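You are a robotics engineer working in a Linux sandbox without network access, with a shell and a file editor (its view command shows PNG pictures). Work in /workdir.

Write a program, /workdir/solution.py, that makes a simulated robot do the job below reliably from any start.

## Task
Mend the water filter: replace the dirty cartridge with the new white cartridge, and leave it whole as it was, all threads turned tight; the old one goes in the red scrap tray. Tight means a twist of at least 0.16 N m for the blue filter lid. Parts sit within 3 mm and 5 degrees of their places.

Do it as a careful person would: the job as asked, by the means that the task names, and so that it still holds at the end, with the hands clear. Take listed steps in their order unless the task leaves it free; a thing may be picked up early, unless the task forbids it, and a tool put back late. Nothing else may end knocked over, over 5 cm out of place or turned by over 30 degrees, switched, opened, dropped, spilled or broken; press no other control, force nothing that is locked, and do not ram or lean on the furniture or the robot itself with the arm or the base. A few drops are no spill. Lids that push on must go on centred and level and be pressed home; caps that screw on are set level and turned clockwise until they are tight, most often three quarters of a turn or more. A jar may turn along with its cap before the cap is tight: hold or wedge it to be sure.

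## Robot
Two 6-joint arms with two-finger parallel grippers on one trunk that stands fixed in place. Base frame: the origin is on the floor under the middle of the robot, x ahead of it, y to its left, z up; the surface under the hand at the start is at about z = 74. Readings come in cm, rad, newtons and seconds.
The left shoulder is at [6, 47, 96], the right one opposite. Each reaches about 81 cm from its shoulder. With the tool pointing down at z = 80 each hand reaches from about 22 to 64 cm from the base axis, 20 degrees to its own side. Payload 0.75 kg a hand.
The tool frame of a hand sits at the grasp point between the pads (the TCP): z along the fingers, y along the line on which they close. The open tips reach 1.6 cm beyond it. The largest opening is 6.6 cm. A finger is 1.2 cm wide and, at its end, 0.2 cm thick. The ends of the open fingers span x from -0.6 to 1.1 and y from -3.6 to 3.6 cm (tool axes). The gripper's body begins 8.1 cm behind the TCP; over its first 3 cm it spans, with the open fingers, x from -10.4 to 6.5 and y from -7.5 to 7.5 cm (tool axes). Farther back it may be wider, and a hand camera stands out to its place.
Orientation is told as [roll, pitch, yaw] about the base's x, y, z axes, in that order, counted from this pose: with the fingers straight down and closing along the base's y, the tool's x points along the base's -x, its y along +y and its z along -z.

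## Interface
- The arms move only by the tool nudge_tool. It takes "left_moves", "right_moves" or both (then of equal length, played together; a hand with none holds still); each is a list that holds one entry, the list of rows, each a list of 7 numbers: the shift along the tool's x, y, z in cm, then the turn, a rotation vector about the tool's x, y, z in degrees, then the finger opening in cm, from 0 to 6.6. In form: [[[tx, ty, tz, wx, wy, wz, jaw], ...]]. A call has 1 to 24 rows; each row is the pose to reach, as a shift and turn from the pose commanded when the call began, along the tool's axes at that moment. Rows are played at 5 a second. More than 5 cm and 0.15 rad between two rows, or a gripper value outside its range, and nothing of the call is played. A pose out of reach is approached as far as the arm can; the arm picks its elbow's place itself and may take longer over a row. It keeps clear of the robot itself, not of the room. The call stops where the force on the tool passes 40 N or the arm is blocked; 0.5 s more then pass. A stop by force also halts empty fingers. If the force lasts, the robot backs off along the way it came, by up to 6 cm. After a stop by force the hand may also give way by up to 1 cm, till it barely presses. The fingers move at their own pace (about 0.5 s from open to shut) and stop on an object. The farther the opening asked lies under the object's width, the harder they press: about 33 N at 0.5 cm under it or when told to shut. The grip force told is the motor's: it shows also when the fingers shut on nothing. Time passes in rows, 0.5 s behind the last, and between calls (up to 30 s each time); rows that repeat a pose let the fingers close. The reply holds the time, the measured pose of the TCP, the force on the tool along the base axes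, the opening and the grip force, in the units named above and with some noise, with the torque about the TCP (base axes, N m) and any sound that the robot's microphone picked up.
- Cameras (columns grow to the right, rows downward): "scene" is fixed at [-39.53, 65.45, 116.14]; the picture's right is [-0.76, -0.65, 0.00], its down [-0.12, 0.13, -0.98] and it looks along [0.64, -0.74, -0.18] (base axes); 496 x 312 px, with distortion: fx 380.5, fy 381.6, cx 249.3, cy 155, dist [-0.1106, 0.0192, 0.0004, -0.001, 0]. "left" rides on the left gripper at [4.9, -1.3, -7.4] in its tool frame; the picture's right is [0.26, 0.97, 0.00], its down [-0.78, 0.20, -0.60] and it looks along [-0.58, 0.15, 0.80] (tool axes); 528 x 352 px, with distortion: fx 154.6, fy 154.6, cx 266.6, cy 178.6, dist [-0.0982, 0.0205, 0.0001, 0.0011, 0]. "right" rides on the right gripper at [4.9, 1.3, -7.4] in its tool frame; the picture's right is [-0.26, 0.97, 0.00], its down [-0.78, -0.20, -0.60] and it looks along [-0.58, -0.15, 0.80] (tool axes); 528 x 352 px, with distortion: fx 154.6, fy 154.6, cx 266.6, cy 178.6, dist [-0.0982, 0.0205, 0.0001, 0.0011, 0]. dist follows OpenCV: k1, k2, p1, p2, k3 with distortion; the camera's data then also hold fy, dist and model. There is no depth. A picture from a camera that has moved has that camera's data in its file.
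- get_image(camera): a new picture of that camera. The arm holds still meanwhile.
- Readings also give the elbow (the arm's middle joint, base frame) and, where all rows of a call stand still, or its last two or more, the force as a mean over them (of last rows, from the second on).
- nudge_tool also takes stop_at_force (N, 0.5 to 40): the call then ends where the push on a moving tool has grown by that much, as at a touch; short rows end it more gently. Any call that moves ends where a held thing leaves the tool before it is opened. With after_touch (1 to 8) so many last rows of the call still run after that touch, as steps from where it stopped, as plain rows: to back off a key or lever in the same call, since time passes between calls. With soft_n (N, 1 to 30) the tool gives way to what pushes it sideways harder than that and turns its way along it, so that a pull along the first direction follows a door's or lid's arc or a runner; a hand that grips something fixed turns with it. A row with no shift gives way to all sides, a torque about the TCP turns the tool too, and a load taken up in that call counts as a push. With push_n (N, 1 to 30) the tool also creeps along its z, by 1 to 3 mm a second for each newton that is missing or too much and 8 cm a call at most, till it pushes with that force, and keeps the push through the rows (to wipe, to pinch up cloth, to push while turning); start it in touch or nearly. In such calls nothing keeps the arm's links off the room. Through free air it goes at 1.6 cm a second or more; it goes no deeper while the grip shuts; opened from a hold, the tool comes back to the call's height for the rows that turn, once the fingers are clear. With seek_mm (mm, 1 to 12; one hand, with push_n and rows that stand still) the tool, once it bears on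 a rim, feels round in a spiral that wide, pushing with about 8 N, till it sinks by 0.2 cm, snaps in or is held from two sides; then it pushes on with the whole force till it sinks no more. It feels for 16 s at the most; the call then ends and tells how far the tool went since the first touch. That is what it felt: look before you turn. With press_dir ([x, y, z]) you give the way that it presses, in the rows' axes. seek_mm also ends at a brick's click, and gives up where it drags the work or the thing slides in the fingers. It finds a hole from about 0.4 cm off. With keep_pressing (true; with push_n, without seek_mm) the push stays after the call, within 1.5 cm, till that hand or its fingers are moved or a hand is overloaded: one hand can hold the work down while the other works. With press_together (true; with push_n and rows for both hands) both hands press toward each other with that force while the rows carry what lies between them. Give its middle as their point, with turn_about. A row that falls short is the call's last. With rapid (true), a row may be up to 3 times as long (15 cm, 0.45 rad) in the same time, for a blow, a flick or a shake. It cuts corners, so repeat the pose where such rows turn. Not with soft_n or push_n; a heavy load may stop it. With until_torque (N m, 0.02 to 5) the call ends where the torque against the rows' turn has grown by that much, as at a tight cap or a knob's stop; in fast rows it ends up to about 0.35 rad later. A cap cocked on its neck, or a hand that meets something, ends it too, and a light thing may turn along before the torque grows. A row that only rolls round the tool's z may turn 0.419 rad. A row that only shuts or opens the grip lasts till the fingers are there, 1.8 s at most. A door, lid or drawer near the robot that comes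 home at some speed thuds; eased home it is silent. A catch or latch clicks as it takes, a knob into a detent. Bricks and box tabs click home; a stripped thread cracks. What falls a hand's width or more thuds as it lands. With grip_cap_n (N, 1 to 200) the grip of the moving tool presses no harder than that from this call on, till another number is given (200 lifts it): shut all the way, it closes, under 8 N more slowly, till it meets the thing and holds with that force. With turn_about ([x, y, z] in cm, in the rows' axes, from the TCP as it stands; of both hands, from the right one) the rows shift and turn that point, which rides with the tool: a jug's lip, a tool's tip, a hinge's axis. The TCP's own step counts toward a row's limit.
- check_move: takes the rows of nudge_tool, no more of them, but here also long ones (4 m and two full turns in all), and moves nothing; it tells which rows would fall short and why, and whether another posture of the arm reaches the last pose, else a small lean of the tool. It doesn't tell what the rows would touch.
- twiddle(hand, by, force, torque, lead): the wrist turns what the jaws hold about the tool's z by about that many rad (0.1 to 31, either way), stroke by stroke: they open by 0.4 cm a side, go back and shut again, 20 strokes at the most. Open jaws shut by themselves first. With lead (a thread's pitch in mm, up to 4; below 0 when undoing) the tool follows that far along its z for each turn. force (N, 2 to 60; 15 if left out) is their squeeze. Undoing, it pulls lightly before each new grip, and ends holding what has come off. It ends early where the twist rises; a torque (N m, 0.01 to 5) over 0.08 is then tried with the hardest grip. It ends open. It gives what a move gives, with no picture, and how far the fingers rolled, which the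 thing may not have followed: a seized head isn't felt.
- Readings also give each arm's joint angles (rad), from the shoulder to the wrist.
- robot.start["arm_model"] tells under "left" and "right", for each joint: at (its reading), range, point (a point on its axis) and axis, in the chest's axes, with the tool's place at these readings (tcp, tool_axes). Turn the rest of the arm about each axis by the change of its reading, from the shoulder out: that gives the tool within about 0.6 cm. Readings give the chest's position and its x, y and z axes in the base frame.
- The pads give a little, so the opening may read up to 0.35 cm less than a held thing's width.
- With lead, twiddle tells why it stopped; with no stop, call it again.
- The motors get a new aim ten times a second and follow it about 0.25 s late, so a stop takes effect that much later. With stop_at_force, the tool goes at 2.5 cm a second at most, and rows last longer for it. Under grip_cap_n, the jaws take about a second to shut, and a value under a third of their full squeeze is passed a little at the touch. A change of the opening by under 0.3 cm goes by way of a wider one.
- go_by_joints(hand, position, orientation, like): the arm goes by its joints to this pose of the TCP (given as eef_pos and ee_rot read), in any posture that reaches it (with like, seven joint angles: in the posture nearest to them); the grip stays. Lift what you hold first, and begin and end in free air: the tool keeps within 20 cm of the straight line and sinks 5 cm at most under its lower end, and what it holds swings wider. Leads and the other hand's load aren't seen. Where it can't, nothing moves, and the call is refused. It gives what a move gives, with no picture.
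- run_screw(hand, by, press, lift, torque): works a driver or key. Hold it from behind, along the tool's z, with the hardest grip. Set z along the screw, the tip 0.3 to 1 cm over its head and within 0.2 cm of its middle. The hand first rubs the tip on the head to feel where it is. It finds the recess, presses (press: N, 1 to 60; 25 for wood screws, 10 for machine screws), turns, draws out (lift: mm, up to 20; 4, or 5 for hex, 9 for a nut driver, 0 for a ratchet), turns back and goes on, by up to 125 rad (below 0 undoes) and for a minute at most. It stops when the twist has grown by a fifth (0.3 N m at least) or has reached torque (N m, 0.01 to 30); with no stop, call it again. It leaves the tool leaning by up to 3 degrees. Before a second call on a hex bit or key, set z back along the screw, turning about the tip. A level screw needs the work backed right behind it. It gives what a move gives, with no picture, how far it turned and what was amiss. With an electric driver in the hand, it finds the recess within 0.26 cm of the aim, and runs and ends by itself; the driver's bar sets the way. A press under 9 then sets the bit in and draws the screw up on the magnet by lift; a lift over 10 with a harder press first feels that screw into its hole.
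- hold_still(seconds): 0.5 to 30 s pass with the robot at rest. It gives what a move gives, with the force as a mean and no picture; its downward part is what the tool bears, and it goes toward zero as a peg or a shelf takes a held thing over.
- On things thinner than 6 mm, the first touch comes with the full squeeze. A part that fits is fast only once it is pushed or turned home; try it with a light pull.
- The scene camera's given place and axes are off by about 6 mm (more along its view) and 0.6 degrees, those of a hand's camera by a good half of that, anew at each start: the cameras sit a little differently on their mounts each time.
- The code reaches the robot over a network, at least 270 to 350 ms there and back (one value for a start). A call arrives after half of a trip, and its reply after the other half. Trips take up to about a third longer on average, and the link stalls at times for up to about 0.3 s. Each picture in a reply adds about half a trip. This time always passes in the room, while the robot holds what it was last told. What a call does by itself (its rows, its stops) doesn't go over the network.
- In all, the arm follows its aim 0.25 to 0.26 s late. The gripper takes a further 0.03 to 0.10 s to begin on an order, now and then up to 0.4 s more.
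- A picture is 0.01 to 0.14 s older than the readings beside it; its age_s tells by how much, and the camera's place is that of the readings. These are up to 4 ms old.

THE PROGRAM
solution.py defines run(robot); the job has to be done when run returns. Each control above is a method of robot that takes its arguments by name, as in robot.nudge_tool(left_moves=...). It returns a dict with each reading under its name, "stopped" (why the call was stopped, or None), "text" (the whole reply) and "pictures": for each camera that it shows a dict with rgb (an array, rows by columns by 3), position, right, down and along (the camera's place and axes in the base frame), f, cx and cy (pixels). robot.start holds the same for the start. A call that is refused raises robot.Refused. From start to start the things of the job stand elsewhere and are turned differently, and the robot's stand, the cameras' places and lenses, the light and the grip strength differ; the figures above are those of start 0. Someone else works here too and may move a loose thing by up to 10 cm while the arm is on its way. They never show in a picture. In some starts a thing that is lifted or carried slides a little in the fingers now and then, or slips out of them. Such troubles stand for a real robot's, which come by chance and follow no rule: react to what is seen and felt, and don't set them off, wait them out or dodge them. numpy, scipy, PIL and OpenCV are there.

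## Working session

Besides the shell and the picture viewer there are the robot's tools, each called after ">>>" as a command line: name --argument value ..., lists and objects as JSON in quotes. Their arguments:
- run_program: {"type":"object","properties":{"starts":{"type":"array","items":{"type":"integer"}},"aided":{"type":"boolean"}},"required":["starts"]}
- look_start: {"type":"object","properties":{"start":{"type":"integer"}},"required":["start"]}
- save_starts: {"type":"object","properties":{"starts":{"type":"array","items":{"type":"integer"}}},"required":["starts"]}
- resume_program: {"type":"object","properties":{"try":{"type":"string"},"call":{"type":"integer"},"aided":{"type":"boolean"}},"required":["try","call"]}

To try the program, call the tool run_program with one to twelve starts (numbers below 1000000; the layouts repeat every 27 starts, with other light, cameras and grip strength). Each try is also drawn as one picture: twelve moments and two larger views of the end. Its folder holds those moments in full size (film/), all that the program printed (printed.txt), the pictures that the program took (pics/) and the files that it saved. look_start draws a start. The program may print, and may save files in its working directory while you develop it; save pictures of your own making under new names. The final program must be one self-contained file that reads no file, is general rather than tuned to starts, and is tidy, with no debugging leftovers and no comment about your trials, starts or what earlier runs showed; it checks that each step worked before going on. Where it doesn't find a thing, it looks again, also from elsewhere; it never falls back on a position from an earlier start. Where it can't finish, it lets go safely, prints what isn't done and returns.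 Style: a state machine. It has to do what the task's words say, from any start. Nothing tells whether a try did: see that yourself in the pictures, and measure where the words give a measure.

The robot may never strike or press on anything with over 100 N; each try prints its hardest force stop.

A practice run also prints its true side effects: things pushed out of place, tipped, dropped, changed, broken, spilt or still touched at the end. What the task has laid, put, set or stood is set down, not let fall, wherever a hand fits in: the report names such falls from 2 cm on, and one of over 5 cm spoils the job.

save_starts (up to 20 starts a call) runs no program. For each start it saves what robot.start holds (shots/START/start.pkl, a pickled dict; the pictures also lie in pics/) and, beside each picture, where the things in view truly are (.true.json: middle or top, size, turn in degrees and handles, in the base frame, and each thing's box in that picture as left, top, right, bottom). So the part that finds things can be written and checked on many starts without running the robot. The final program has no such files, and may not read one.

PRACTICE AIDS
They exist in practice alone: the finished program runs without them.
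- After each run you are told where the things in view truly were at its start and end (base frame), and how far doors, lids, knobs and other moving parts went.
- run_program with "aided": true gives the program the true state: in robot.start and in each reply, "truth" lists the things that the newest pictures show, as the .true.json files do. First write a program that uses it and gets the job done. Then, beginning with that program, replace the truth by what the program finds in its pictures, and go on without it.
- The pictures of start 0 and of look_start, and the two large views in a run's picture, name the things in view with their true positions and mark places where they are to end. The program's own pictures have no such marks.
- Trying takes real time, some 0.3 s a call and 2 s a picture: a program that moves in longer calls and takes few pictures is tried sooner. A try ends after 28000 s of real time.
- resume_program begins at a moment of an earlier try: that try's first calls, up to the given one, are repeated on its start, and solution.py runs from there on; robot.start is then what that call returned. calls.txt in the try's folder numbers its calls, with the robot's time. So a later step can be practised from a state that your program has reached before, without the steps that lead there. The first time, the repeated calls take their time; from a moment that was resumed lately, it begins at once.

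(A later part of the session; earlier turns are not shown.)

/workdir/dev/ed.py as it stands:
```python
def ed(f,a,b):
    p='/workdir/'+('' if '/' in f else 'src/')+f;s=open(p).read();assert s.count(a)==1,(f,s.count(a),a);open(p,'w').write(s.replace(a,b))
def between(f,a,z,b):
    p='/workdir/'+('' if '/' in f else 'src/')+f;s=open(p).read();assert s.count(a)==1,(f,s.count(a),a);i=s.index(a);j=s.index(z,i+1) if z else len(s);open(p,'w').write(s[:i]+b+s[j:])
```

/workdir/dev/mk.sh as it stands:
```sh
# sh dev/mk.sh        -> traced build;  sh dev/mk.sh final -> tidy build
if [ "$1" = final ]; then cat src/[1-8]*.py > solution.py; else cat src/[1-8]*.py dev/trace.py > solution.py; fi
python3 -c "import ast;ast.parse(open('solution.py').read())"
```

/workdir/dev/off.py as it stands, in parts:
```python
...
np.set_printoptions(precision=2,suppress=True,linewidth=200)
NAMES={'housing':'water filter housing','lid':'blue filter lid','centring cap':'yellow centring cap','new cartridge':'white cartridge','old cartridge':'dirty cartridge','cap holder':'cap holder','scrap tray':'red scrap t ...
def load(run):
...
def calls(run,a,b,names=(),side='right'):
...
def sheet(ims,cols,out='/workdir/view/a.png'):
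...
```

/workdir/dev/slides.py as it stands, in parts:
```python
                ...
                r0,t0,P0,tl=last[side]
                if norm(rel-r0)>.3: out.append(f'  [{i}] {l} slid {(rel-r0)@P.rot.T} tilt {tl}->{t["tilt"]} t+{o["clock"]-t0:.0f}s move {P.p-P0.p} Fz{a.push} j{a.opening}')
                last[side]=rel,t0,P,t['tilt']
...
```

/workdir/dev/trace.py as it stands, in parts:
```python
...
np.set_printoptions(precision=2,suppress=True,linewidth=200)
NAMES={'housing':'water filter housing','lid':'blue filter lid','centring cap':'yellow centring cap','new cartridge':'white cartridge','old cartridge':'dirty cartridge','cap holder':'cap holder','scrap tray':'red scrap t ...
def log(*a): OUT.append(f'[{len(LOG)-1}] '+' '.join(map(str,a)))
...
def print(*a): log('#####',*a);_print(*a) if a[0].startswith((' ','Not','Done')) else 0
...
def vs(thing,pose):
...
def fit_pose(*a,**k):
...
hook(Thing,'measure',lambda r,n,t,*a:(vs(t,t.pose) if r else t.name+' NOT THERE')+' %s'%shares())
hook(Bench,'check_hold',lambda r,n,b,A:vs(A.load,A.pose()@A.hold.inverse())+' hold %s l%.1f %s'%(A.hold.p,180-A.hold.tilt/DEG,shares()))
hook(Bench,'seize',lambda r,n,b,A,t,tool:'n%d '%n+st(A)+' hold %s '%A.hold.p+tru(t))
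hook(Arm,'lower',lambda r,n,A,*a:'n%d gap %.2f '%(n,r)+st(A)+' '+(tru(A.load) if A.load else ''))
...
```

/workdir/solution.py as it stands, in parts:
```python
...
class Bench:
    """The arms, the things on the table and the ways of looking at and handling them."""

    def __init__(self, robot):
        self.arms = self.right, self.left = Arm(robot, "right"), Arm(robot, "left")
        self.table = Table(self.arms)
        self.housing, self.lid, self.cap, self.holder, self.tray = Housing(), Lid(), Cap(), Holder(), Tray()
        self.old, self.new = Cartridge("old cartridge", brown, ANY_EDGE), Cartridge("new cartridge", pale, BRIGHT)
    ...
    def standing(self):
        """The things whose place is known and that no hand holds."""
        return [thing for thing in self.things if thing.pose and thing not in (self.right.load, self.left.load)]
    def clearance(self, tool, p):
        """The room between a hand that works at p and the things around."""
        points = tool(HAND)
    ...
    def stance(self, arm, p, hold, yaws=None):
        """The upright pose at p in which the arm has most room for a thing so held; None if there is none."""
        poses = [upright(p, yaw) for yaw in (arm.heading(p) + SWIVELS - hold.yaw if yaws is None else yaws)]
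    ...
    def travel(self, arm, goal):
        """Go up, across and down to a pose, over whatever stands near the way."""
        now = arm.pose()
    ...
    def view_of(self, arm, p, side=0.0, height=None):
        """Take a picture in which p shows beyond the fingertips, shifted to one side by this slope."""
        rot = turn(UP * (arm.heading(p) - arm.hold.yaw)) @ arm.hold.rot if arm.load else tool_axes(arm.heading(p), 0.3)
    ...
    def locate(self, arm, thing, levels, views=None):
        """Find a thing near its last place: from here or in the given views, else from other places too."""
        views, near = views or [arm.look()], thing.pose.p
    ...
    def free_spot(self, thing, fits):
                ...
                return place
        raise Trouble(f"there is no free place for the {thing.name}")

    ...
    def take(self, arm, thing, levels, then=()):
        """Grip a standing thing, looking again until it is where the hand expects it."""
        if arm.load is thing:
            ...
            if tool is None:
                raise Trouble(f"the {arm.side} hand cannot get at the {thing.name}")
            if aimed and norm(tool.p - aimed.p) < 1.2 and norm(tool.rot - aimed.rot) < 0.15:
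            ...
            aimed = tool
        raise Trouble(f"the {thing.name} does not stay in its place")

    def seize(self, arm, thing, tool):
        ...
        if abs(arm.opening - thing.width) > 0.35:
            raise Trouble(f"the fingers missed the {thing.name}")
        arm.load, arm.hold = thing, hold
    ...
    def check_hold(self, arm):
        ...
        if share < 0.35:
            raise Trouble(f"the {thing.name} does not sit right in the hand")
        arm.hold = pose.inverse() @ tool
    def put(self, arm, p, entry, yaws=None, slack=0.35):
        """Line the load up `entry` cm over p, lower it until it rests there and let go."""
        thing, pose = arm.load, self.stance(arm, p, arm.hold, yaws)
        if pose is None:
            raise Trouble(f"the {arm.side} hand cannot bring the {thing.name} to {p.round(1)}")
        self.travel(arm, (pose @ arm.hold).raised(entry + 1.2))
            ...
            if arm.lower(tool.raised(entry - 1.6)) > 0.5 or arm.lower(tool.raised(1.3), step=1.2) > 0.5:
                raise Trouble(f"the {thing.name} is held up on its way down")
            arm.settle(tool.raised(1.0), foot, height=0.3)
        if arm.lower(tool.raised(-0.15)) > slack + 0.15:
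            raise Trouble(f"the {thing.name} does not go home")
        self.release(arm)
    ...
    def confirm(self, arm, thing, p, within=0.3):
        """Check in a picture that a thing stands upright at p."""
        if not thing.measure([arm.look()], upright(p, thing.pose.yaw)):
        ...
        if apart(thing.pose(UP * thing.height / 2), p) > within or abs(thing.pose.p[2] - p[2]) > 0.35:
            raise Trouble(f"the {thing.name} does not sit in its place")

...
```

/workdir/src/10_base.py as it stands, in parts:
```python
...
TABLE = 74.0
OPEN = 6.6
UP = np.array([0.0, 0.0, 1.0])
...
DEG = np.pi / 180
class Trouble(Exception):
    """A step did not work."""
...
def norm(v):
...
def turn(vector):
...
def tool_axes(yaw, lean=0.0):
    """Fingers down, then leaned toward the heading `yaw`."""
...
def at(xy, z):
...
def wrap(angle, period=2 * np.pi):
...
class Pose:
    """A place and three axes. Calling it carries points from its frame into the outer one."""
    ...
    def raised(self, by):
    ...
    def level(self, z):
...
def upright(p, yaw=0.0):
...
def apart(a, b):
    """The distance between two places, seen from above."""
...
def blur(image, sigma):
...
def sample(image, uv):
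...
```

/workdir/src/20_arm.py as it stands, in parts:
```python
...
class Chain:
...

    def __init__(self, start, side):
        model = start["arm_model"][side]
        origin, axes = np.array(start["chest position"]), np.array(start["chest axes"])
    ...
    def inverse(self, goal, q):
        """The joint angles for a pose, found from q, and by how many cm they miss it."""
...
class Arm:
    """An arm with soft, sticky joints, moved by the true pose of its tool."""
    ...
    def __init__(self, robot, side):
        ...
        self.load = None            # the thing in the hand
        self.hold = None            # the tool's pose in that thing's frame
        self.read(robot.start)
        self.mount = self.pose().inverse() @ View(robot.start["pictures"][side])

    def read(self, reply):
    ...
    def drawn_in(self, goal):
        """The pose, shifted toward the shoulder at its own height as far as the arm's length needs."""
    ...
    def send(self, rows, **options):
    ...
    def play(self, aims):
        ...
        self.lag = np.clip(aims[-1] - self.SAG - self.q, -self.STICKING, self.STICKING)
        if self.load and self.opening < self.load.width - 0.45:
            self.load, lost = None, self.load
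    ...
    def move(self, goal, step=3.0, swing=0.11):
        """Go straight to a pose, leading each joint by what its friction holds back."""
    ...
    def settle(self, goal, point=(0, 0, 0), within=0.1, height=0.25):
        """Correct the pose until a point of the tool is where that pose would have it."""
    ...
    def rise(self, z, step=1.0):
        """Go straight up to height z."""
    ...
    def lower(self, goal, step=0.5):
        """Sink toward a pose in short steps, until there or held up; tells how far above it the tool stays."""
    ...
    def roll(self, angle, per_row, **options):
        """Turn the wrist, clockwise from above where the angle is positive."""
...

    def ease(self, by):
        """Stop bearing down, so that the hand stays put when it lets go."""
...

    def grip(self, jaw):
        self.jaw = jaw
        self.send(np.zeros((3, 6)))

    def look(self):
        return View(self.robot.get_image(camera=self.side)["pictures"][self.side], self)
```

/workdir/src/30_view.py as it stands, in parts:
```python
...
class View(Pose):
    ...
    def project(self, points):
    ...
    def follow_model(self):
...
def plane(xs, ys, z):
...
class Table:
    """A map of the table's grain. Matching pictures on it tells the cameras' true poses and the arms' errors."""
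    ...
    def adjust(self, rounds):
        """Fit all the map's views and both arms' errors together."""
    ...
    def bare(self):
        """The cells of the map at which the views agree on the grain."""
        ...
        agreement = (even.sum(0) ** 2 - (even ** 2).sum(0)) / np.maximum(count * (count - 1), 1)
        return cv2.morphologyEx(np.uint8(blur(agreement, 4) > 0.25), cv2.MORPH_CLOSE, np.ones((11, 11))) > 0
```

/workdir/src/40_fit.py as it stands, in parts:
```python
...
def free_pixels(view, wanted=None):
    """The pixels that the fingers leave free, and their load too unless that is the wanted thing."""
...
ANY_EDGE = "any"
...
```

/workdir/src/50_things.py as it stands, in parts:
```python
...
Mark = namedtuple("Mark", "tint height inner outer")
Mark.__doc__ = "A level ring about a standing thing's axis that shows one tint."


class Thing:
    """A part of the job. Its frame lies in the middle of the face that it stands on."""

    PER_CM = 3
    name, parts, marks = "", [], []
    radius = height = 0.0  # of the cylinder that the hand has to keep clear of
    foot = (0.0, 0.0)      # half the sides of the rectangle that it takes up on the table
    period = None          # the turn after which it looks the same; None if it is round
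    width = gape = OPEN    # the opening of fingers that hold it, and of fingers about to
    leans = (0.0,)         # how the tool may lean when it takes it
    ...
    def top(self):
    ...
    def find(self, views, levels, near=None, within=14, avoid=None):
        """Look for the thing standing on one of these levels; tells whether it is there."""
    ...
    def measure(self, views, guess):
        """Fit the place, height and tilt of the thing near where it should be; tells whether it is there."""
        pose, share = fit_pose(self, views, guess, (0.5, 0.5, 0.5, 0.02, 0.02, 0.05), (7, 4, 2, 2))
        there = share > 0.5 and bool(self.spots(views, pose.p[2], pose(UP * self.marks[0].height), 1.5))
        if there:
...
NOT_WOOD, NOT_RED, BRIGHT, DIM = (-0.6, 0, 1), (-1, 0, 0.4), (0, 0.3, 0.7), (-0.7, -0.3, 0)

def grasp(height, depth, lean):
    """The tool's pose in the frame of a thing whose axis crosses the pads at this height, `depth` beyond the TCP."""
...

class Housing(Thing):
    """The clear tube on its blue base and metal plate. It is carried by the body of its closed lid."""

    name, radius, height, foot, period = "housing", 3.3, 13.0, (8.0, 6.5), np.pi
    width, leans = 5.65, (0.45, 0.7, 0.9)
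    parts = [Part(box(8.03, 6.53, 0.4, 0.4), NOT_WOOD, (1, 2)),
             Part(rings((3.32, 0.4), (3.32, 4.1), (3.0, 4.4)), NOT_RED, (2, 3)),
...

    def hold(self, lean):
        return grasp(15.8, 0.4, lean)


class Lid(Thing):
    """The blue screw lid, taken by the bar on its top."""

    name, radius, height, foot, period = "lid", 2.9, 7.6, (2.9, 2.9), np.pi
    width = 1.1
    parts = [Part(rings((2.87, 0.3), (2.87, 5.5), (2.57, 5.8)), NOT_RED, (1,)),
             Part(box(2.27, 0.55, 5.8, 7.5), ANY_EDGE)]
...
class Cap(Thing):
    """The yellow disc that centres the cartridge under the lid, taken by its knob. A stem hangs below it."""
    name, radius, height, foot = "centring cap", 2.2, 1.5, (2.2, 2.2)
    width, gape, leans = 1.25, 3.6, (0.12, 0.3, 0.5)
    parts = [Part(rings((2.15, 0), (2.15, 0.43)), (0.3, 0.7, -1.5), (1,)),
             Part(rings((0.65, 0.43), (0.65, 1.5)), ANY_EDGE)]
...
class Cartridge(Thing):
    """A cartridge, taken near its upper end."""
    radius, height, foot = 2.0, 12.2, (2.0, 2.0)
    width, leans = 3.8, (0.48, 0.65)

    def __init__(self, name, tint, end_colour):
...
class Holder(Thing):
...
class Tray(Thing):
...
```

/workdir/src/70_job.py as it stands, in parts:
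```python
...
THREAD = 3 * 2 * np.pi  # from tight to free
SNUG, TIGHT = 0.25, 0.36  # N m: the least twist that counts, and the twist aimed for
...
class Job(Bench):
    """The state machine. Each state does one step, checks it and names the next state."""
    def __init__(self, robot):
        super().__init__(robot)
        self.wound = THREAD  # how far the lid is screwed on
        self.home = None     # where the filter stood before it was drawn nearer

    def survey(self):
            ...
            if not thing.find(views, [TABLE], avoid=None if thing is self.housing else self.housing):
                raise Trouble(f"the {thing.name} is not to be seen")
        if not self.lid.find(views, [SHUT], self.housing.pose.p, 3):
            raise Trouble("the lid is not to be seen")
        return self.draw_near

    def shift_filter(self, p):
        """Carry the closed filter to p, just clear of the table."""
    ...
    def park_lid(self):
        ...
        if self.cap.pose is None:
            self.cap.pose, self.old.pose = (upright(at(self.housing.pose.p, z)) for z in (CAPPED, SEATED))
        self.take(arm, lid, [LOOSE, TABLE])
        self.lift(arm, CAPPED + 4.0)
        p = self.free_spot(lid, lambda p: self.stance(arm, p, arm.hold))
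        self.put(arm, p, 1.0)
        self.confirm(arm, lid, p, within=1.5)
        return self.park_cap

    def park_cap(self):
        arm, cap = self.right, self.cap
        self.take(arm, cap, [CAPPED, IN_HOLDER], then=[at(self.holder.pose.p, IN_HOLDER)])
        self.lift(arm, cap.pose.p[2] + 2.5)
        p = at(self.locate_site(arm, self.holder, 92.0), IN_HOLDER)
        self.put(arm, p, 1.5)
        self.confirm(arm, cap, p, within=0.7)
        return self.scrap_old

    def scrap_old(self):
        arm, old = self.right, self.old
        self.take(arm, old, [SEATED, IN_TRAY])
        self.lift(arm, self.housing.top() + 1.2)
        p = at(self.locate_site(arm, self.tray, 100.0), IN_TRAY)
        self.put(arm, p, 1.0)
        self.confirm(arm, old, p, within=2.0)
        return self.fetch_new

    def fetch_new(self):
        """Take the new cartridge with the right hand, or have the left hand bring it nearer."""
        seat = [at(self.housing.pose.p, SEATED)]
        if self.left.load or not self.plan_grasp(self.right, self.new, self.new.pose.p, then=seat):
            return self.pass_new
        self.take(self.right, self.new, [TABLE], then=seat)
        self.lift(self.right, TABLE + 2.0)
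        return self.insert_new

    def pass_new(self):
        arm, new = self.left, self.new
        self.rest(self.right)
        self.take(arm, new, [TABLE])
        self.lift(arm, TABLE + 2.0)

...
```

```bash
cd /workdir && cat >> dev/off.py <<'EOF'
def surveyed(run):
    L,J,V=load(run)
    for a in J.arms:a.load=None;a.read(L[0][2])
    J.table.views=vs=[V[i] for i in V if not isinstance(i,str) and i<=29]
    for v in vs:v.follow_model()
    J.table.adjust(1)
    for t in J.housing,J.new,J.holder,J.tray:t.find(vs,[74.],avoid=J.housing if t is not J.housing else None)
    return L,J,V
def ortho(J):
    acc=0
    for v in J.table.views:
        ray=v.p-Table.GRID;w=(ray[...,2:]/np.linalg.norm(ray,axis=2,keepdims=True))**6;f=free_pixels(v)[...,None]
        acc=acc+w*sample(np.dstack([v.rgb[...,::-1]*f,f]),v.project(Table.GRID))
    return np.ascontiguousarray((acc[...,:3]/(acc[...,3:]+1e-6)).astype(np.uint8))
EOF
cat > /tmp/a.py <<'EOF'
exec(open('/workdir/dev/off.py').read())
ims=[]
for s in 34,29,31,33,35,36:
    L,J,V=surveyed(f'014_start{s}');im=ortho(J);b=J.table.bare().astype(np.uint8)
    im[cv2.morphologyEx(b,cv2.MORPH_GRADIENT,np.ones((2,2)))>0]=(0,255,0)
    for r in 52,58,68: cv2.circle(im,(52,-36),r*4,(255,255,0),1)
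    ims.append(im[::-1,::-1])
sheet(ims,3)
EOF
python3 /tmp/a.py
```

```text
(no output)
```

View /workdir/view/a.png

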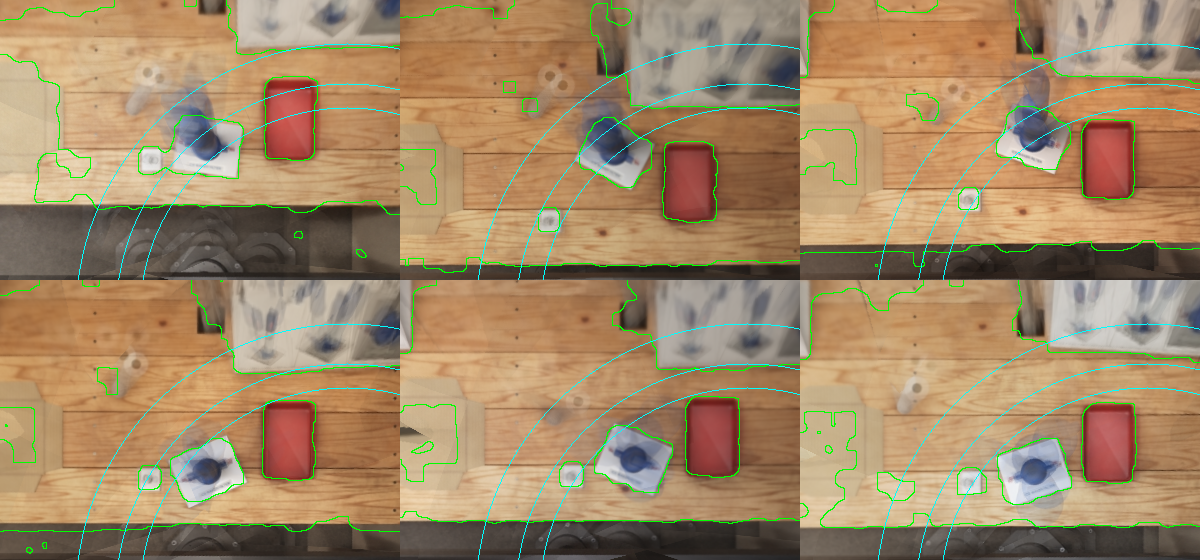

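```bash
cd /workdir && grep -h "check_hold" runs/014_start3[1256]/dev.txt | sed 's/  */ /g; s/ cartridge//; s/centring //' | cut -c1-150; cat > /tmp/a.py <<'EOF'
exec(open('/workdir/dev/off.py').read())
calls('014_start36',88,94,['lid'])
EOF
python3 /tmp/a.py | sed 's/  */ /g; s/array//'; grep -A22 "tighten" runs/014_start31/dev.txt | head -0; tail -16 runs/014_start31/dev.txt | sed 's/  */ /g' | cut -c1-160
```

```text
[94] check_hold lid [ 38.28 -12.78 77.08] y137 t1.6 | err [-0.22 0.35 0.18] y-43.0 t1 hold [-0.05 -0.04 7.43] l1.4 [0.87]
[121] check_hold cap [34.85 -2.54 79.62] y77 t0.4 | err [-0.25 0.26 0.12] y-66.0 t0 hold [-0.18 -0.01 2.29] l6.8 [0.82]
[152] check_hold old [ 44.24 -36.8 76.62] y15 t0.6 | err [-0.03 0.31 0.02] y-129.0 t1 hold [-0.45 -0.01 11.69] l27.4 [0.88]
[182] check_hold new [49.2 3.11 76.22] y-46 t1.1 | err [-0.1 0.16 0.02] y-91.0 t1 hold [-0.46 -0.18 11.74] l27.8 [0.92]
[218] check_hold new [ 50.31 -18.31 89.05] y33 t0.4 | err [-0.16 0.43 -0.05] y-108.0 t0 hold [-0.45 -0.01 11.38] l27.9 [0.95]
[269] check_hold cap [ 49.97 -18.56 92.54] y33 t0.4 | err [-0.13 0.44 0.04] y-112.0 t0 hold [-0.15 -0.02 2.22] l6.6 [0.93]
[297] check_hold lid [ 50.22 -18.46 92.18] y70 t0.5 | err [-0.16 0.37 -0.02] y-110.0 t0 hold [-0.04 -0.04 7.41] l0.7 [0.86]
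[95] check_hold lid [ 33.13 -16.68 76.79] y88 t0.3 | err [-0.48 -0.29 -0.01] y-92.0 t1 hold [-0.04 -0.04 7.81] l0.8 [0.77]
[120] check_hold cap [29.91 -3.13 79.73] y62 t0.2 | err [-0.39 -0.33 0.03] y-73.0 t0 hold [-0.23 -0.03 2.15] l6.9 [0.92]
[151] check_hold old [ 38.61 -37.22 76.73] y37 t0.4 | err [-0.59 -0.28 0.13] y-98.0 t0 hold [-0.45 -0.03 11.44] l28.0 [0.87]
[173] check_hold new [44.18 9.01 76.63] y-45 t1.3 | err [-0.14 -0.28 0.13] y-55.0 t1 hold [-0.39 -0.13 11.29] l27.4 [0.91]
[206] check_hold new [ 46.17 -19.03 88.98] y35 t0.6 | err [-0.39 -0.27 0.08] y-77.0 t0 hold [-0.38 -0.04 11.67] l28.1 [0.92]
[246] check_hold cap [ 46.3 -19. 93.14] y35 t2.2 | err [-0.41 -0.3 0.03] y-98.0 t2 hold [-0.27 -0.04 2.15] l5.3 [0.79]
[272] check_hold lid [ 46.08 -19.16 91.93] y80 t1.3 | err [-0.48 -0.29 0.03] y-100.0 t0 hold [-0.11 -0.04 7.51] l1.0 [0.86]
[101] check_hold lid [ 53.88 -17.96 76.71] y31 t1.2 | err [ 0.46 -0.45 0.01] y-150.0 t0 hold [-0.02 -0.09 7.69] l1.2 [0.88]
[129] check_hold cap [35.53 -3. 80.23] y76 t0.2 | err [ 0.53 -0.2 0.23] y-85.0 t1 hold [-0.14 -0.08 2.06] l7.5 [0.86]
[157] check_hold old [ 45.06 -37.7 77.27] y14 t0.3 | err [ 0.67 -0.43 0.07] y-138.0 t1 hold [-0.3 -0.06 11.37] l27.7 [0.89]
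[193] check_hold new [ 39.71 -18.54 89.53] y40 t1.6 | err [ 0.55 -0.41 0.33] y-169.0 t1 hold [-0.22 -0.12 11.07] l26.2 [0.78]
[94] check_hold lid [ 47.92 -12.03 76.49] y40 t1.4 | err [-0.79 0.2 0.19] y-141.0 t1 hold [ 0.02 -0.05 7.8 ] l1.3 [0.87]
[122] check_hold cap [34.11 -2.81 79.34] y78 t0.3 | err [-0.99 0.08 0.14] y-31.0 t1 hold [-0.13 -0.06 2.22] l7.1 [0.97]
[151] check_hold old [ 43.55 -36.84 75.61] y36 t1.1 | err [-0.99 0.06 0.71] y-73.0 t1 hold [-0.69 -0.04 12.55] l29.1 [0.58, 0.55, 0.51, 0.61, 0.43, 0.
88 nudge 178.6 {'push_n': 8} (10, ([ 0. , 0. , 0. , 0. , 0. , -120.6, 0. ])) [ 36.63 -18.8 94.53] y145 l0.1 F[-4.2, -2.1, 12.1] T-0.03 j1.12 [([37.7, -19.0, 90.6], -35.0, 1)]
89 nudge 180.7 {} (6, ([ 0.2 , -0.23, -3.83, 1.89, 0.51, 0.22, 0. ])) [ 36.71 -18.77 96.44] y146 l0.3 F[-0.6, -0.8, -5.1] T-0.01 j1.12 [([37.8, -19.0, 92.5], -34.0, 1)]
90 get_i None {'camera': 'right'} None [ 36.71 -18.77 96.44] y146 l0.3 FNone T-0.01 j1.12 [([37.8, -19.0, 92.6], -34.0, 1)]
91 nudge 183.7 {} (8, ([ 0.25, -0.14, -5.4 , 0.13, 0.1 , 0.35, 0. ])) [ 36.8 -18.78 101.81] y146 l0.2 F[-0.2, 0.1, -5.1] T0.03 j1.12 [([37.9, -19.0, 97.9], -34.0, 1)]
92 nudge 188.2 {} (17, ([ 5.35, -10.38, 2.23, -1.46, 1.31, 107.35, 0. ])) [ 47. -12.9 101.99] y40 l0.1 F[-12.6, -10.8, -5.4] T0.05 j1.12 [([47.7, -13.2, 98.0], -141.0, 0)]
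93 nudge 190.4 {} (6, ([-0.54, 0.73, 18.2 , -0.22, 0.37, -1.45, 0. ])) [ 48.14 -11.99 84.29] y40 l0.1 F[1.7, 1.9, 2.7] T0.00 j1.12 [([48.9, -12.2, 80.3], -141.0, 1)]
94 get_i None {'camera': 'right'} None [ 48.14 -11.99 84.29] y40 l0.1 FNone T0.00 j1.12 [([48.8, -12.2, 80.1], -141.0, 1)]
[362] roll 180 r [ 50.08 -18.39 93.42] y-112 l1.7 Fz9 Tz0.03 j1.09 lid[50.2, -18.7, 89.9] y68.0 t0 hou[50.2, -18.7, 80.5] y-111.0 t0
[366] release n4 r [ 50.13 -18.47 95.15] y-112 l0.8 Fz-6 Tz0.03 j6.59
[368] measure lid [ 50.07 -18.39 85.93] y-112 t0.7 | err [-0.16 0.34 -0.17] y67.0 t0 [0.76]
[371] seize n3 r [ 50.07 -18.47 93.44] y68 l0.1 Fz11 Tz0.00 j1.09 hold [0. 0.09 7.53] lid[50.2, -18.7, 89.9] y67.0 t0
[372] TEXT ['stopped in row 24 (right hand): the torque grew by the amount asked; the commanded pose is now the measured one']
[372] roll 180 r [ 50.11 -18.31 93.28] y-104 l0.6 Fz6 Tz-0.30 j1.09 lid[50.2, -18.7, 89.7] y-105.0 t0 hou[50.2, -18.7, 80.5] y-111.0 t0
[373] roll 5 r [ 50.12 -18.31 93.27] y-106 l1.2 Fz13 Tz0.33 j1.09 lid[50.2, -18.7, 89.7] y-107.0 t0 hou[50.2, -18.7, 80.5] y-111.0 t0
[374] roll 5 r [ 50.13 -18.31 93.26] y-111 l1.4 Fz14 Tz0.30 j1.09 lid[50.2, -18.7, 89.7] y-111.0 t0 hou[50.2, -18.7, 80.5] y-111.0 t0
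[375] roll 5 r [ 50.11 -18.31 93.26] y-114 l1.3 Fz15 Tz0.90 j1.13 lid[50.2, -18.7, 89.7] y-111.0 t0 hou[50.2, -18.7, 80.5] y-111.0 t0
[376] roll -2 r [ 50.11 -18.31 93.25] y-114 l1.3 Fz11 Tz0.47 j1.14 lid[50.3, -18.7, 89.7] y-111.0 t0 hou[50.2, -18.7, 80.5] y-111.0 t0
[379] release n3 r [ 50.06 -18.32 95.29] y-116 l0.6 Fz-5 Tz0.01 j6.60
[380] measure lid [ 50.06 -18.49 85.79] y-112 t0.6 | err [-0.12 0.18 -0.11] y-112.0 t0 [0.89]
[380] ##### put_back
[380] ##### withdraw
[382] ##### Done.
[382] END hou[50.2, -18.7, 80.5] y-111.0 t0 lid[50.2, -18.7, 89.7] y-112.0 t0 cen[50.2, -18.8, 90.1] y-111.0 t0 cap[35.0, -3.0, 75.1] y-90.0 t0 scr[44.0, -37.0,
```

```bash
cd /workdir && cp -r src old/src_014 && cat > /tmp/e.py <<'EOF'
exec(open('/workdir/dev/ed.py').read())
# arm
ed('20_arm.py','''        self.hold = None            # the tool's pose in that thing's frame
''','''        self.hold = None            # the tool's pose in that thing's frame
        self.width = 0.0            # the opening at which it was gripped
''')
ed('20_arm.py','self.opening < self.load.width - 0.45','self.opening < 0.6 * self.width')
between('20_arm.py','    def ease(self, by):','    def look(self)','''    def grip(self, jaw):
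        self.jaw = jaw
        self.send(np.zeros((3, 6)))

    def let_go(self):
        """Open a little and stop bearing down, so that the fingertips drag nothing along."""
        self.load, self.jaw = None, min(1.6 * self.width, OPEN)
        self.send([np.r_[0.8 * UP @ self.pose().rot, 0, 0, 0]] * 4)
        self.lag = np.zeros(6)

''')
# things
ed('50_things.py','''Mark.__doc__ = "A level ring about a standing thing's axis that shows one tint."
''','''Mark.__doc__ = "A level ring about a standing thing's axis that shows one tint."
Grip = namedtuple("Grip", "hold width keyed")
Grip.__doc__ = """A way to take a thing: the tool's pose in its frame, the opening that holds it, and whether the tool has
to be turned as the thing is."""


def grip(height, depth, lean, width, keyed=False):
    """The grip in which a thing's axis crosses the pads at this height, `depth` beyond the TCP."""
    rot = tool_axes(0, lean)
    return Grip(Pose(UP * height - depth * rot[:, 2], rot), width, keyed)
''')
between('50_things.py','    width = gape = OPEN','\n    def __init__','')
ed('50_things.py','name, parts, marks = "", [], []','name, parts, marks, grips = "", [], [], []')
between('50_things.py','def grasp(height','class Housing','')
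ed('50_things.py',' It is carried by the body of its closed lid.','')
ed('50_things.py','''    width, leans = 5.65, (0.45, 0.7, 0.9)
''','''    by_lid = [grip(15.8, 0.4, lean, 5.7) for lean in (0.45, 0.7, 0.9)]
    by_neck = [grip(11.9, 0.6, lean, 5.1) for lean in (0.45, 0.7, 0.9)]
''')
ed('50_things.py','''
    def hold(self, lean):
        return grasp(15.8, 0.4, lean)
''','')
ed('50_things.py','''The blue screw lid, taken by the bar on its top.''','The blue screw lid, taken by the bar on its top or, from far off, by its body.')
ed('50_things.py','''    width = 1.1
''','''    by_bar = grip(7.7, 0, 0, 1.1, keyed=True)
    grips = [by_bar] + [grip(4.0, 0.4, lean, 5.7) for lean in (0.45, 0.7)]
''')
ed('50_things.py','''
    def hold(self, lean):
        return grasp(7.7, 0, lean)
''','')
ed('50_things.py','''    width, gape, leans = 1.25, 3.6, (0.12, 0.3, 0.5)
''','''    grips = [grip(1.05 + 0.5 * min(lean, 0.5), 1.15, lean, 1.25) for lean in (0.12, 0.3, 0.5, 0.7)]
''')
ed('50_things.py','''
    def hold(self, lean):
        return grasp(1.05 + 0.5 * lean, 1.15, lean)
''','')
ed('50_things.py','''    width, leans = 3.8, (0.48, 0.65)
''','''    grips = [grip(11.15, 0.5, lean, 3.8) for lean in (0.48, 0.65)]
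''')
ed('50_things.py','''
    def hold(self, lean):
        return grasp(11.15, 0.5, lean)
''','')
ed('50_things.py','''        pose, share = fit_pose(self, views, guess, (0.5, 0.5, 0.5, 0.02, 0.02, 0.05), (7, 4, 2, 2))
''','''        pose, share = max((fit_pose(self, views, guess, (0.5, 0.5, 0.5, 0.01, 0.01, 0.05), reaches)
                           for reaches in ((4, 2, 2), (8, 4, 2, 2))), key=lambda fit: fit[1])
''')
ed('30_view.py','''        return cv2.morphologyEx(np.uint8(blur(agreement, 4) > 0.25), cv2.MORPH_CLOSE, np.ones((11, 11))) > 0
''','''        return cv2.morphologyEx(np.uint8(blur(agreement, 4) > 0.25), cv2.MORPH_OPEN, np.ones((13, 13))) > 0
''')
EOF
python3 /tmp/e.py; cat > src/60_bench.py <<'EOF'
# ---------------------------------------------------------------- handling

SEATED, CAPPED, SHUT, LOOSE = TABLE + 3.6, TABLE + 15.8, TABLE + 11.9, TABLE + 12.8  # cartridge, cap, lid, lid
IN_HOLDER, IN_TRAY = TABLE + 2.3, TABLE + 0.4
HOVER = 3.8
HAND = np.vstack([plane(np.linspace(-10.4, 6.5, 9), np.linspace(-7.5, 7.5, 9), -8.1).reshape(-1, 3),
                  plane(np.linspace(-2, 2, 3), np.linspace(-7, 7, 9), -3.5).reshape(-1, 3)])
SWIVELS = np.array([0, 20, -20, 40, -40, 60, -60, 90, -90]) * DEG


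class Bench:
    """The arms, the things on the table and the ways of looking at and handling them."""

    def __init__(self, robot):
        self.arms = self.right, self.left = Arm(robot, "right"), Arm(robot, "left")
        self.table = Table(self.arms)
        self.housing, self.lid, self.cap, self.holder, self.tray = Housing(), Lid(), Cap(), Holder(), Tray()
        self.old, self.new = Cartridge("old cartridge", brown, ANY_EDGE), Cartridge("new cartridge", pale, BRIGHT)
        self.things = [self.housing, self.lid, self.cap, self.holder, self.tray, self.old, self.new]
        self.room = None  # how far each cell of the table lies from its edge and from things that are not the job's

    def standing(self):
        """The things whose place is known and that no hand holds."""
        return [thing for thing in self.things if thing.pose and thing not in (self.right.load, self.left.load)]

    def chart_room(self):
        known = self.table.bare() | np.any([thing.gap(Table.GRID) < 2.5 for thing in self.standing()], 0)
        known = cv2.morphologyEx(np.pad(np.uint8(known), 30), cv2.MORPH_CLOSE, np.ones((41, 41)))
        self.room = cv2.distanceTransform(known, cv2.DIST_L2, 5)[30:-30, 30:-30] / Table.PER_CM

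    def clearance(self, tool, p):
        """The room between a hand that works at p and the things around."""
        points = tool(HAND)
        gaps = [np.hypot(np.maximum(np.linalg.norm((points - thing.pose.p)[:, :2], axis=1) - thing.radius, 0),
                         np.maximum(points[:, 2] - thing.top(), 0)).min()
                for thing in self.standing() if apart(thing.pose.p, p) > 2]
        return min(gaps + [3.0])

    def stance(self, arm, p, hold, yaws=None):
        """The upright pose at p in which the arm has most room for a thing so held; None if there is none."""
        poses = [upright(p, yaw) for yaw in (arm.heading(p) + SWIVELS - hold.yaw if yaws is None else yaws)]
        rooms = [(self.clearance(pose @ hold, p), pose) for pose in poses]
        for room, pose in sorted(rooms, key=lambda option: -option[0]):
            if room > 1 and arm.reaches(pose @ hold) and arm.reaches((pose @ hold).raised(HOVER)):
                return pose
        return None

    def free_spot(self, arm, easy):
        """A near place on the table for the load, best within `easy` cm of the right shoulder."""
        thing, grid = arm.load, Table.GRID
        gap = np.min([other.gap(grid) for other in self.standing()], 0) - thing.radius
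        far, way = (np.linalg.norm(grid[..., :2] - p[:2], axis=2) for p in (self.right.shoulder, thing.pose.p))
        cost = way + 5 * np.maximum([4 - gap, 8 - self.room, far - easy], 0).sum(0)
        free = (gap > 1.5) & (self.room > thing.radius + 2) & (np.roll(self.room, -4 * Table.PER_CM, 0) > 8)
        grid, cost, free = grid[::4, ::4], cost[::4, ::4], free[::4, ::4]
        for place in grid[free][cost[free].argsort()]:
            if self.stance(arm, place, arm.hold):
                return place
        raise Trouble(f"there is no free place for the {thing.name}")

    def travel(self, arm, goal):
        """Go up, across and down to a pose, over whatever stands near the way."""
        now = arm.pose()
        way = np.linspace(now.p, goal.p, 20)[:, :2]
        hang = arm.hold.p[2] + 2.5 if arm.load else 4.0
        heights = [now.p[2], goal.p[2], TABLE + hang]
        for thing in self.standing():
            gap = np.linalg.norm(way - thing.pose.p[:2], axis=1).min() - thing.radius
            if gap < 14:
                heights.append(thing.top() + (hang if gap < 7.5 else -2))
        if apart(now.p, goal.p) > 0.6:
            arm.rise(max(heights), step=3.0)
            if max(heights) > goal.p[2] + 0.6:
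                arm.move(goal.level(max(heights)))
        arm.move(goal)

    def rest(self, arm):
        p = np.array([34.0, 38.0 * np.sign(arm.shoulder[1]), 104.0])
        if norm(arm.pose().p - p) > 5:
            self.travel(arm, Pose(p, tool_axes(arm.heading(p))))

    def view_of(self, arm, p, side, height):
        """Take a picture in which p shows beyond the fingertips, shifted to one side by this slope."""
        rot = turn(UP * (arm.heading(p) - arm.hold.yaw)) @ arm.hold.rot if arm.load else tool_axes(arm.heading(p), 0.3)
        ray, camera = rot @ [0, side, 1], rot @ arm.mount.p
        place = p + ray * (height + camera[2] - p[2]) / ray[2] - camera
        place[0] = np.clip(place[0], p[0] - 4 if arm.load else min(p[0], 24), p[0])
        self.travel(arm, Pose(place, rot))
        return arm.look()

    def locate(self, arm, thing, levels, views=None):
        """Find a thing near its last place: from here or in the given views, else from other places too."""
        views, near = views or [arm.look()], thing.pose.p
        avoid = self.housing if thing is self.holder else None
        for side in (0.35, -0.35, 0.0, None):
            if thing.find(views, levels, near, avoid=avoid):
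                return
            if side is not None:
                views = views[-1:] + [self.view_of(arm, near, side, 101.0)]
        raise Trouble(f"the {thing.name} is not to be seen")

    def locate_site(self, arm, thing, height):
        """Find what a load is to go onto, looking past the load: at the housing from both sides."""
        p = thing.pose.p
        nearer = 0.28 if arm.heading(arm.pose().p) < arm.heading(p) else -0.28
        views = [self.view_of(arm, p, side, height) for side in [nearer, -nearer][:2 if thing is self.housing else 1]]
        if arm.load:
            self.check_hold(arm, views[-1])
        self.locate(arm, thing, [TABLE], views)
        self.move_along(thing, p)
        return thing.pose.p

    def move_along(self, thing, before):
        """Note that whatever sits on a thing has moved with it from its place before."""
        for other in self.standing():
            if other is not thing and apart(other.pose.p, before) < 1.5:
                other.pose = Pose(at(thing.pose.p, other.pose.p[2]), other.pose.rot)

    def plan_grasp(self, arm, thing, then=()):
        """The thing's pose and a grip that takes it and could also put it at the places `then`, or None."""
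        for option in thing.grips:
            pose = self.stance(arm, thing.pose.p, option.hold, keyed_yaws(arm, thing.pose) if option.keyed else None)
            if pose and all(self.stance(arm, place, option.hold) for place in then):
                return pose, option
        return None

    def take(self, arm, thing, levels, then=()):
        """Grip a standing thing, looking again until it is where the hand expects it."""
        if arm.load is thing:
            return
        self.rest(self.left if arm is self.right else self.right)
        arm.jaw = OPEN
        for _ in range(4):
            plan, before = self.plan_grasp(arm, thing, then), thing.pose
            if plan is None:
                raise Trouble(f"the {arm.side} hand cannot get at the {thing.name}")
            pose, option = plan
            tool = pose @ option.hold
            tops = [other.top() for other in self.standing() if apart(other.pose.p, pose.p) < 1.5]
            self.travel(arm, tool.level(max(tool.p[2] + HOVER, max(tops) + 3.0)))
            self.locate(arm, thing, levels)
            turned = wrap(thing.pose.yaw - before.yaw, np.pi) * option.keyed
            if thing is self.housing:
                self.move_along(thing, before.p)
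            if norm(thing.pose.p - before.p) < 1.2 and abs(turned) < 0.15:
                return self.seize(arm, thing, upright(thing.pose.p, pose.yaw + turned), option)
        raise Trouble(f"the {thing.name} does not stay in its place")

    def seize(self, arm, thing, pose, option):
        """Come down on a thing at a pose, shut the fingers and check that they hold it."""
        tool = pose @ option.hold
        arm.jaw = min(3 * option.width, OPEN)
        if arm.jaw == OPEN:
            arm.settle(tool.level(arm.pose().p[2] - 1), within=0.2, height=0.8)
        arm.settle(tool, height=0.12 if thing is self.cap else 0.25)
        hold = pose.inverse() @ arm.pose()
        arm.grip(0)
        if abs(arm.opening - option.width) > 0.4:
            raise Trouble(f"the fingers missed the {thing.name}")
        arm.load, arm.hold, arm.width = thing, hold, arm.opening

    def lift(self, arm, z):
        """Raise the load straight up until its foot is seen at height z."""
        arm.rise(z + arm.hold.p[2], step=0.7)
        self.check_hold(arm, arm.look())
        arm.rise(z + arm.hold.p[2], step=0.7)

    def check_hold(self, arm, view):
        """See how the load sits in the fingers: it may have slid down or swung."""
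        thing, tool = arm.load, view.tool()
        pose, share = None, 0.35
        for swing, slide in [(swing, slide) for swing in (0, 0.15, -0.15) for slide in (0, 0.6, 1.2, 1.8, 2.4, -0.6)]:
            guess = (tool @ Pose(UP * 0, turn([0, swing, 0])) @ arm.hold.inverse()).raised(-slide)
            fit = fit_pose(thing, [view], guess, (0.2, 0.1, 0.4, 0.01, 0.03, 0.01), (6, 4, 3, 2), tool)
            if fit[1] > share + 0.03:
                pose, share = fit
            if share > (0.6 if swing else 0.8):
                break
        if pose is None:
            raise Trouble(f"the {thing.name} does not sit right in the hand")
        arm.hold = view.hold = pose.inverse() @ tool

    def put(self, arm, p, entry, yaws=None, slack=0.45):
        """Line the load up `entry` cm over p, lower it until it rests there and let go."""
        thing, pose = arm.load, self.stance(arm, p, arm.hold, yaws) or self.stance(arm, p, arm.hold)
        if pose is None:
            raise Trouble(f"the {arm.side} hand cannot bring the {thing.name} to {p.round(1)}")
        self.travel(arm, (pose @ arm.hold).raised(entry + 2.0))
        self.check_hold(arm, arm.look())
        tool, foot = pose @ arm.hold, arm.hold.inverse().p
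        arm.settle(tool.raised(entry), foot, within=slack / 4.5, height=0.3)
        if entry > 3:
            if arm.lower(tool.raised(entry - 1.6)) > 0.5 or arm.lower(tool.raised(1.3), step=1.2) > 0.5:
                raise Trouble(f"the {thing.name} is held up on its way down")
            arm.settle(tool.raised(1.0), foot, height=0.3)
        if arm.lower(tool.raised(-0.6)) > slack + 0.6:
            self.check_hold(arm, arm.look())
            if (arm.pose() @ arm.hold.inverse()).p[2] > p[2] + slack:
                raise Trouble(f"the {thing.name} does not go home")
        self.release(arm)

    def release(self, arm, rise=HOVER):
        """Let go of a load that rests on something, and rise clear of it."""
        thing, tool = arm.load, arm.pose()
        thing.pose = tool @ arm.hold.inverse()
        arm.let_go()
        arm.rise(max(tool.p[2] + rise, thing.top() + 2.5))
        arm.grip(OPEN)

    def confirm(self, arm, thing, p, within=0.45):
        """Check in a picture that a thing stands upright at p."""
        if not thing.measure([arm.look()], upright(p, thing.pose.yaw)):
            self.locate(arm, thing, [p[2]])
        off = thing.pose(UP * thing.height) - UP * thing.height - p
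        if norm(off[:2]) > within or abs(off[2]) > 0.5:
            raise Trouble(f"the {thing.name} does not sit in its place")

    def stand_aside(self, arm, easy):
        """Stand the load on a free place of the table."""
        thing, p = arm.load, self.free_spot(arm, easy)
        self.put(arm, p, 1.0, slack=1.2)
        self.confirm(arm, thing, p, within=15)

    def fetch(self, thing, levels, site):
        """Take a thing with the right hand; the left hand first brings it nearer if it stands too far off."""
        if self.right.load is thing:
            return
        if self.left.load or not self.plan_grasp(self.right, thing, then=[site]):
            self.take(self.left, thing, levels)
            self.lift(self.left, TABLE + 2.5)
            self.stand_aside(self.left, easy=65)
        self.take(self.right, thing, levels, then=[site])


def keyed_yaws(arm, pose, middle=0.0):
    """The two turns of the tool that fit a bar, first the one nearer to `middle` from the arm's heading."""
    heading = arm.heading(pose.p) + middle
    yaw = heading + wrap(pose.yaw - heading, np.pi)
    return [yaw, yaw + np.pi]


EOF
cat > /tmp/e.py <<'EOF'
exec(open('/workdir/dev/ed.py').read())
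between('70_job.py','        self.home = None ','\n    def survey','''        self.drawn = np.zeros(3)  # how far the filter has been carried from its place
''')
ed('70_job.py','self.wound = THREAD  # how','self.wound = THREAD       # how')
between('70_job.py','''        return self.draw_near

    def shift_filter''',None,'''        self.cap.pose, self.old.pose = (upright(at(self.housing.pose.p, z)) for z in (CAPPED, SEATED))
        self.chart_room()
        return self.unscrew

    def shift_filter(self, by):
        """Carry the filter a short way, just clear of the table."""
        arm, housing = self.right, self.housing
        housing.grips = housing.by_lid if self.wound > 1 else housing.by_neck
        self.take(arm, housing, [TABLE], then=[housing.pose.p + by])
        start, tool = housing.pose, arm.pose()
        goal = Pose(tool.p + by, tool.rot)
        try:
            arm.rise(tool.p[2] + 1.2, step=0.4)
            arm.move(goal.raised(1.2), step=0.5)
            arm.settle(goal.raised(0.8), within=0.15, height=0.7)
        finally:
            arm.lower(arm.pose().level(goal.p[2] - 0.3))
            arm.let_go()
            arm.rise(98.0)
            way = at(arm.pose().p - tool.p, 0)
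            housing.pose = Pose(start.p + way, start.rot)
            self.move_along(housing, start.p)
            self.drawn += way
        self.locate_site(arm, housing, 100.0)

    def lack(self):
        """How far the filter must come for the right hand to lift the lid straight off it or set it on."""
        high = upright(at(self.housing.pose.p, CAPPED + 2.0)) @ self.lid.by_bar.hold
        return self.right.drawn_in(high).p - high.p

    def draw_near(self):
        lack = self.lack()
        if lack.any():
            self.shift_filter(lack + 1.5 * lack / norm(lack))

    def find_lid(self):
        """Find the filter with the lid on it, and have it within reach."""
        arm = self.right
        arm.jaw = OPEN
        self.locate_site(arm, self.housing, 100.0)
        if self.wound > 1:
            self.draw_near()
        self.locate(arm, self.lid, [np.interp(self.wound, (0, THREAD), (LOOSE, SHUT))])

    def stroke(self, angle, per_row, **options):
        """Grip the lid's bar anew and turn it by up to `angle`, pressing the filter onto the table."""
        arm, lid, sign = self.right, self.lid, np.sign(angle)

        def pose():
            return upright(at(lid.pose(UP * 6.5), lid.pose.p[2]), keyed_yaws(arm, lid.pose, sign * 78 * DEG)[0])

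        if arm.load:
            self.release(arm, rise=2.0)
            arm.move((pose() @ lid.by_bar.hold).raised(2.2), swing=0.14)
        else:
            self.travel(arm, (pose() @ lid.by_bar.hold).raised(HOVER))
        if not lid.measure([arm.look()], pose()):
            raise Trouble("the lid is not where the hand expects it")
        self.seize(arm, lid, pose(), lid.by_bar)
        before = arm.q[5]
        arm.roll(sign * min(abs(angle), 165 * DEG - sign * before), per_row, push_n=8, **options)
        self.wound += arm.q[5] - before

    def unscrew(self):
        arm, housing = self.right, self.housing
        if not arm.load:
            self.find_lid()
        for spare in 0.7, 3.0, 6.0:
            while self.wound > 0.2 - spare or not arm.load:
                self.stroke(-max(self.wound + spare, 0.3), 15 * DEG)
            down, before = arm.pose(), housing.pose
            arm.rise(down.p[2] + 2.2, step=0.4)
            stays = housing.measure([arm.look()], before) and housing.pose.p[2] < TABLE + 0.8
            housing.pose = upright(at(housing.pose.p, TABLE), housing.pose.yaw) if stays else before
            if stays:
                self.wound = 0.0
                return self.park_lid
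            arm.lower(down)
        raise Trouble("the lid does not come off")

    def park_lid(self):
        arm = self.right
        self.take(arm, self.lid, [LOOSE, TABLE])
        self.lift(arm, CAPPED + 4.0)
        self.stand_aside(arm, easy=52)
        return self.park_cap

    def park_cap(self):
        arm, cap = self.right, self.cap
        self.take(arm, cap, [CAPPED, IN_HOLDER], then=[at(self.holder.pose.p, IN_HOLDER)])
        self.lift(arm, cap.pose.p[2] + 3.0)
        p = at(self.locate_site(arm, self.holder, 92.0), IN_HOLDER)
        self.put(arm, p, 1.5)
        self.confirm(arm, cap, p, within=0.7)
        return self.scrap_old

    def scrap_old(self):
        arm, old = self.right, self.old
        self.take(arm, old, [SEATED, IN_TRAY, TABLE])
        self.lift(arm, self.housing.top() + 2.0)
        p = at(self.locate_site(arm, self.tray, 100.0), IN_TRAY)
        self.put(arm, p, 1.0, slack=1.2)
        self.confirm(arm, old, p, within=2.5)
        return self.insert_new

    def insert_new(self):
        arm, new = self.right, self.new
        self.fetch(new, [TABLE, SEATED], at(self.housing.pose.p, SEATED))
        self.lift(arm, new.pose.p[2] + 2.5)
        p = at(self.locate_site(arm, self.housing, 101.0), SEATED)
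        self.put(arm, p, self.housing.top() + 0.7 - SEATED)
        self.confirm(arm, new, p)
        return self.refit_cap

    def refit_cap(self):
        arm, cap, new = self.right, self.cap, self.new
        self.take(arm, cap, [IN_HOLDER, CAPPED], then=[at(new.pose.p, CAPPED)])
        self.lift(arm, cap.pose.p[2] + 3.0)
        self.travel(arm, (upright(new.pose.p, arm.heading(new.pose.p)) @ arm.hold).level(96.0))
        self.locate(arm, new, [SEATED])
        p = at(new.pose.p, CAPPED)
        self.put(arm, p, 1.5)
        self.confirm(arm, cap, p)
        return self.set_lid

    def set_lid(self):
        arm, lid, housing = self.right, self.lid, self.housing
        if not arm.load:
            self.draw_near()
        self.fetch(lid, [TABLE, LOOSE], at(housing.pose.p, LOOSE))
        self.lift(arm, lid.pose.p[2] + 2.5)
        p = at(self.locate_site(arm, housing, 101.0), LOOSE)
        if norm(self.lack()) > 0.4:
            self.stand_aside(arm, easy=52)
            return self.set_lid
        yaws = keyed_yaws(arm, housing.pose, 78 * DEG) if arm.width < 2 else None
        self.put(arm, p, CAPPED + 1.1 - LOOSE, yaws)
        self.confirm(arm, lid, p)
        return self.tighten

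    def tighten(self):
        arm, lid = self.right, self.lid
        if not arm.load:
            self.find_lid()
        while self.wound < 1.5 * THREAD:
            self.stroke(np.pi, 8 * DEG, until_torque=0.22)
            for _ in range(10):
                if not (arm.stopped or 0.14 < arm.twist) or arm.twist > TIGHT or arm.q[5] > 168 * DEG:
                    break
                arm.roll((3 if arm.twist > SNUG else 5) * DEG, 2 * DEG, push_n=10)
            if arm.twist > TIGHT or (arm.twist > SNUG and arm.q[5] < 160 * DEG):
                break
        else:
            raise Trouble("the thread does not take")
        arm.roll(-2 * DEG, 2 * DEG)
        self.release(arm)
        self.confirm(arm, lid, at(lid.pose.p, SHUT), within=1.0)
        return self.put_back

    def put_back(self):
        if norm(self.drawn) > 1:
            self.shift_filter(-self.drawn)
        return self.withdraw

    def withdraw(self):
        for arm in self.arms:
            if arm.load:
                self.put(arm, self.free_spot(arm, easy=99), 2.0, slack=3.0)
            self.rest(arm)
        return None

    def back_off(self):
        """After a step that went wrong: let go of what is not being carried, and raise the hands."""
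        for arm in self.arms:
            if arm.load is self.lid and self.wound > 0:
                self.release(arm)
            if not arm.load and arm.opening < 3:
                arm.grip(3.0)
            arm.rise(min(arm.pose().p[2] + 12, 101.0))


def run(robot):
    job = Job(robot)
    state, visits, troubled = job.survey, Counter(), False
    while state:
        visits[state] += 1
        if visits[state] > 4:
            print(f"Not done: the step {state.__name__} and those after it.")
            state = None if state == job.withdraw else job.withdraw
            continue
        print(state.__name__)
        try:
            if troubled:
                job.back_off()
            state, troubled = state(), False
        except (Trouble, robot.Refused) as trouble:
            print(f"  {trouble}")
            troubled = True
''')
ed('dev/trace.py',"lambda r,n,b,A:vs(A.load","lambda r,n,b,A,*a:vs(A.load")
ed('dev/trace.py',"lambda r,n,b,A,t,tool:","lambda r,n,b,A,t,*a:")
ed('dev/slides.py','if norm(rel-r0)>.3:','if abs(((rel-r0)@P.rot.T)[2])>.3:')
EOF
python3 /tmp/e.py && sh dev/mk.sh && cat > /tmp/a.py <<'EOF'
exec(open('/workdir/dev/off.py').read())
ims=[]
for s in 34,29,31,33,35,36:
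    L,J,V=surveyed(f'014_start{s}');im=ortho(J);J.chart_room()
    im[(J.room>0)&(J.room<.4)]=(0,255,0)
    J.housing.pose.p+=J.lack()*1.3
    J.lid.pose=upright(at(J.housing.pose.p,SHUT));J.cap.pose=upright(at(J.housing.pose.p,CAPPED))
    J.right.load,J.right.hold=J.lid,J.lid.by_bar.hold;t0=time.time();p=J.free_spot(J.right,52);J.lid.pose=upright(p);J.right.load=None
    J.left.load,J.left.hold=J.new,J.new.grips[0].hold;J.cap.pose=upright(at(J.holder.pose.p,IN_HOLDER));q=J.free_spot(J.left,65);J.left.load=None;J.new.pose=upright(q)
    print(s,p,q,time.time()-t0,bool(J.plan_grasp(J.right,J.new,[at(J.housing.pose.p,SEATED)])),bool(J.plan_grasp(J.right,J.cap)))
    for c,r in (p,2.9),(q,2): cv2.circle(im,(int((c[1]+60)*4),int((c[0]-15)*4)),int(r*4),(255,0,0),2)
    ims.append(im[::-1,::-1])
sheet(ims,3)
EOF
python3 /tmp/a.py
```

```text
34 [ 40. -24.  74.] [52.  0. 74.] 0.19743871688842773 True True
29 [34. -9. 74.] [51.  0. 74.] 0.049993038177490234 True True
31 [ 37. -15.  74.] [51.  0. 74.] 0.052924156188964844 True True
33 [ 48. -21.  74.] [51.  0. 74.] 0.05155062675476074 True True
35 [ 50. -26.  74.] [50.  1. 74.] 0.054050445556640625 True True
36 [ 52. -23.  74.] [45.  5. 74.] 0.05632805824279785 True True
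```

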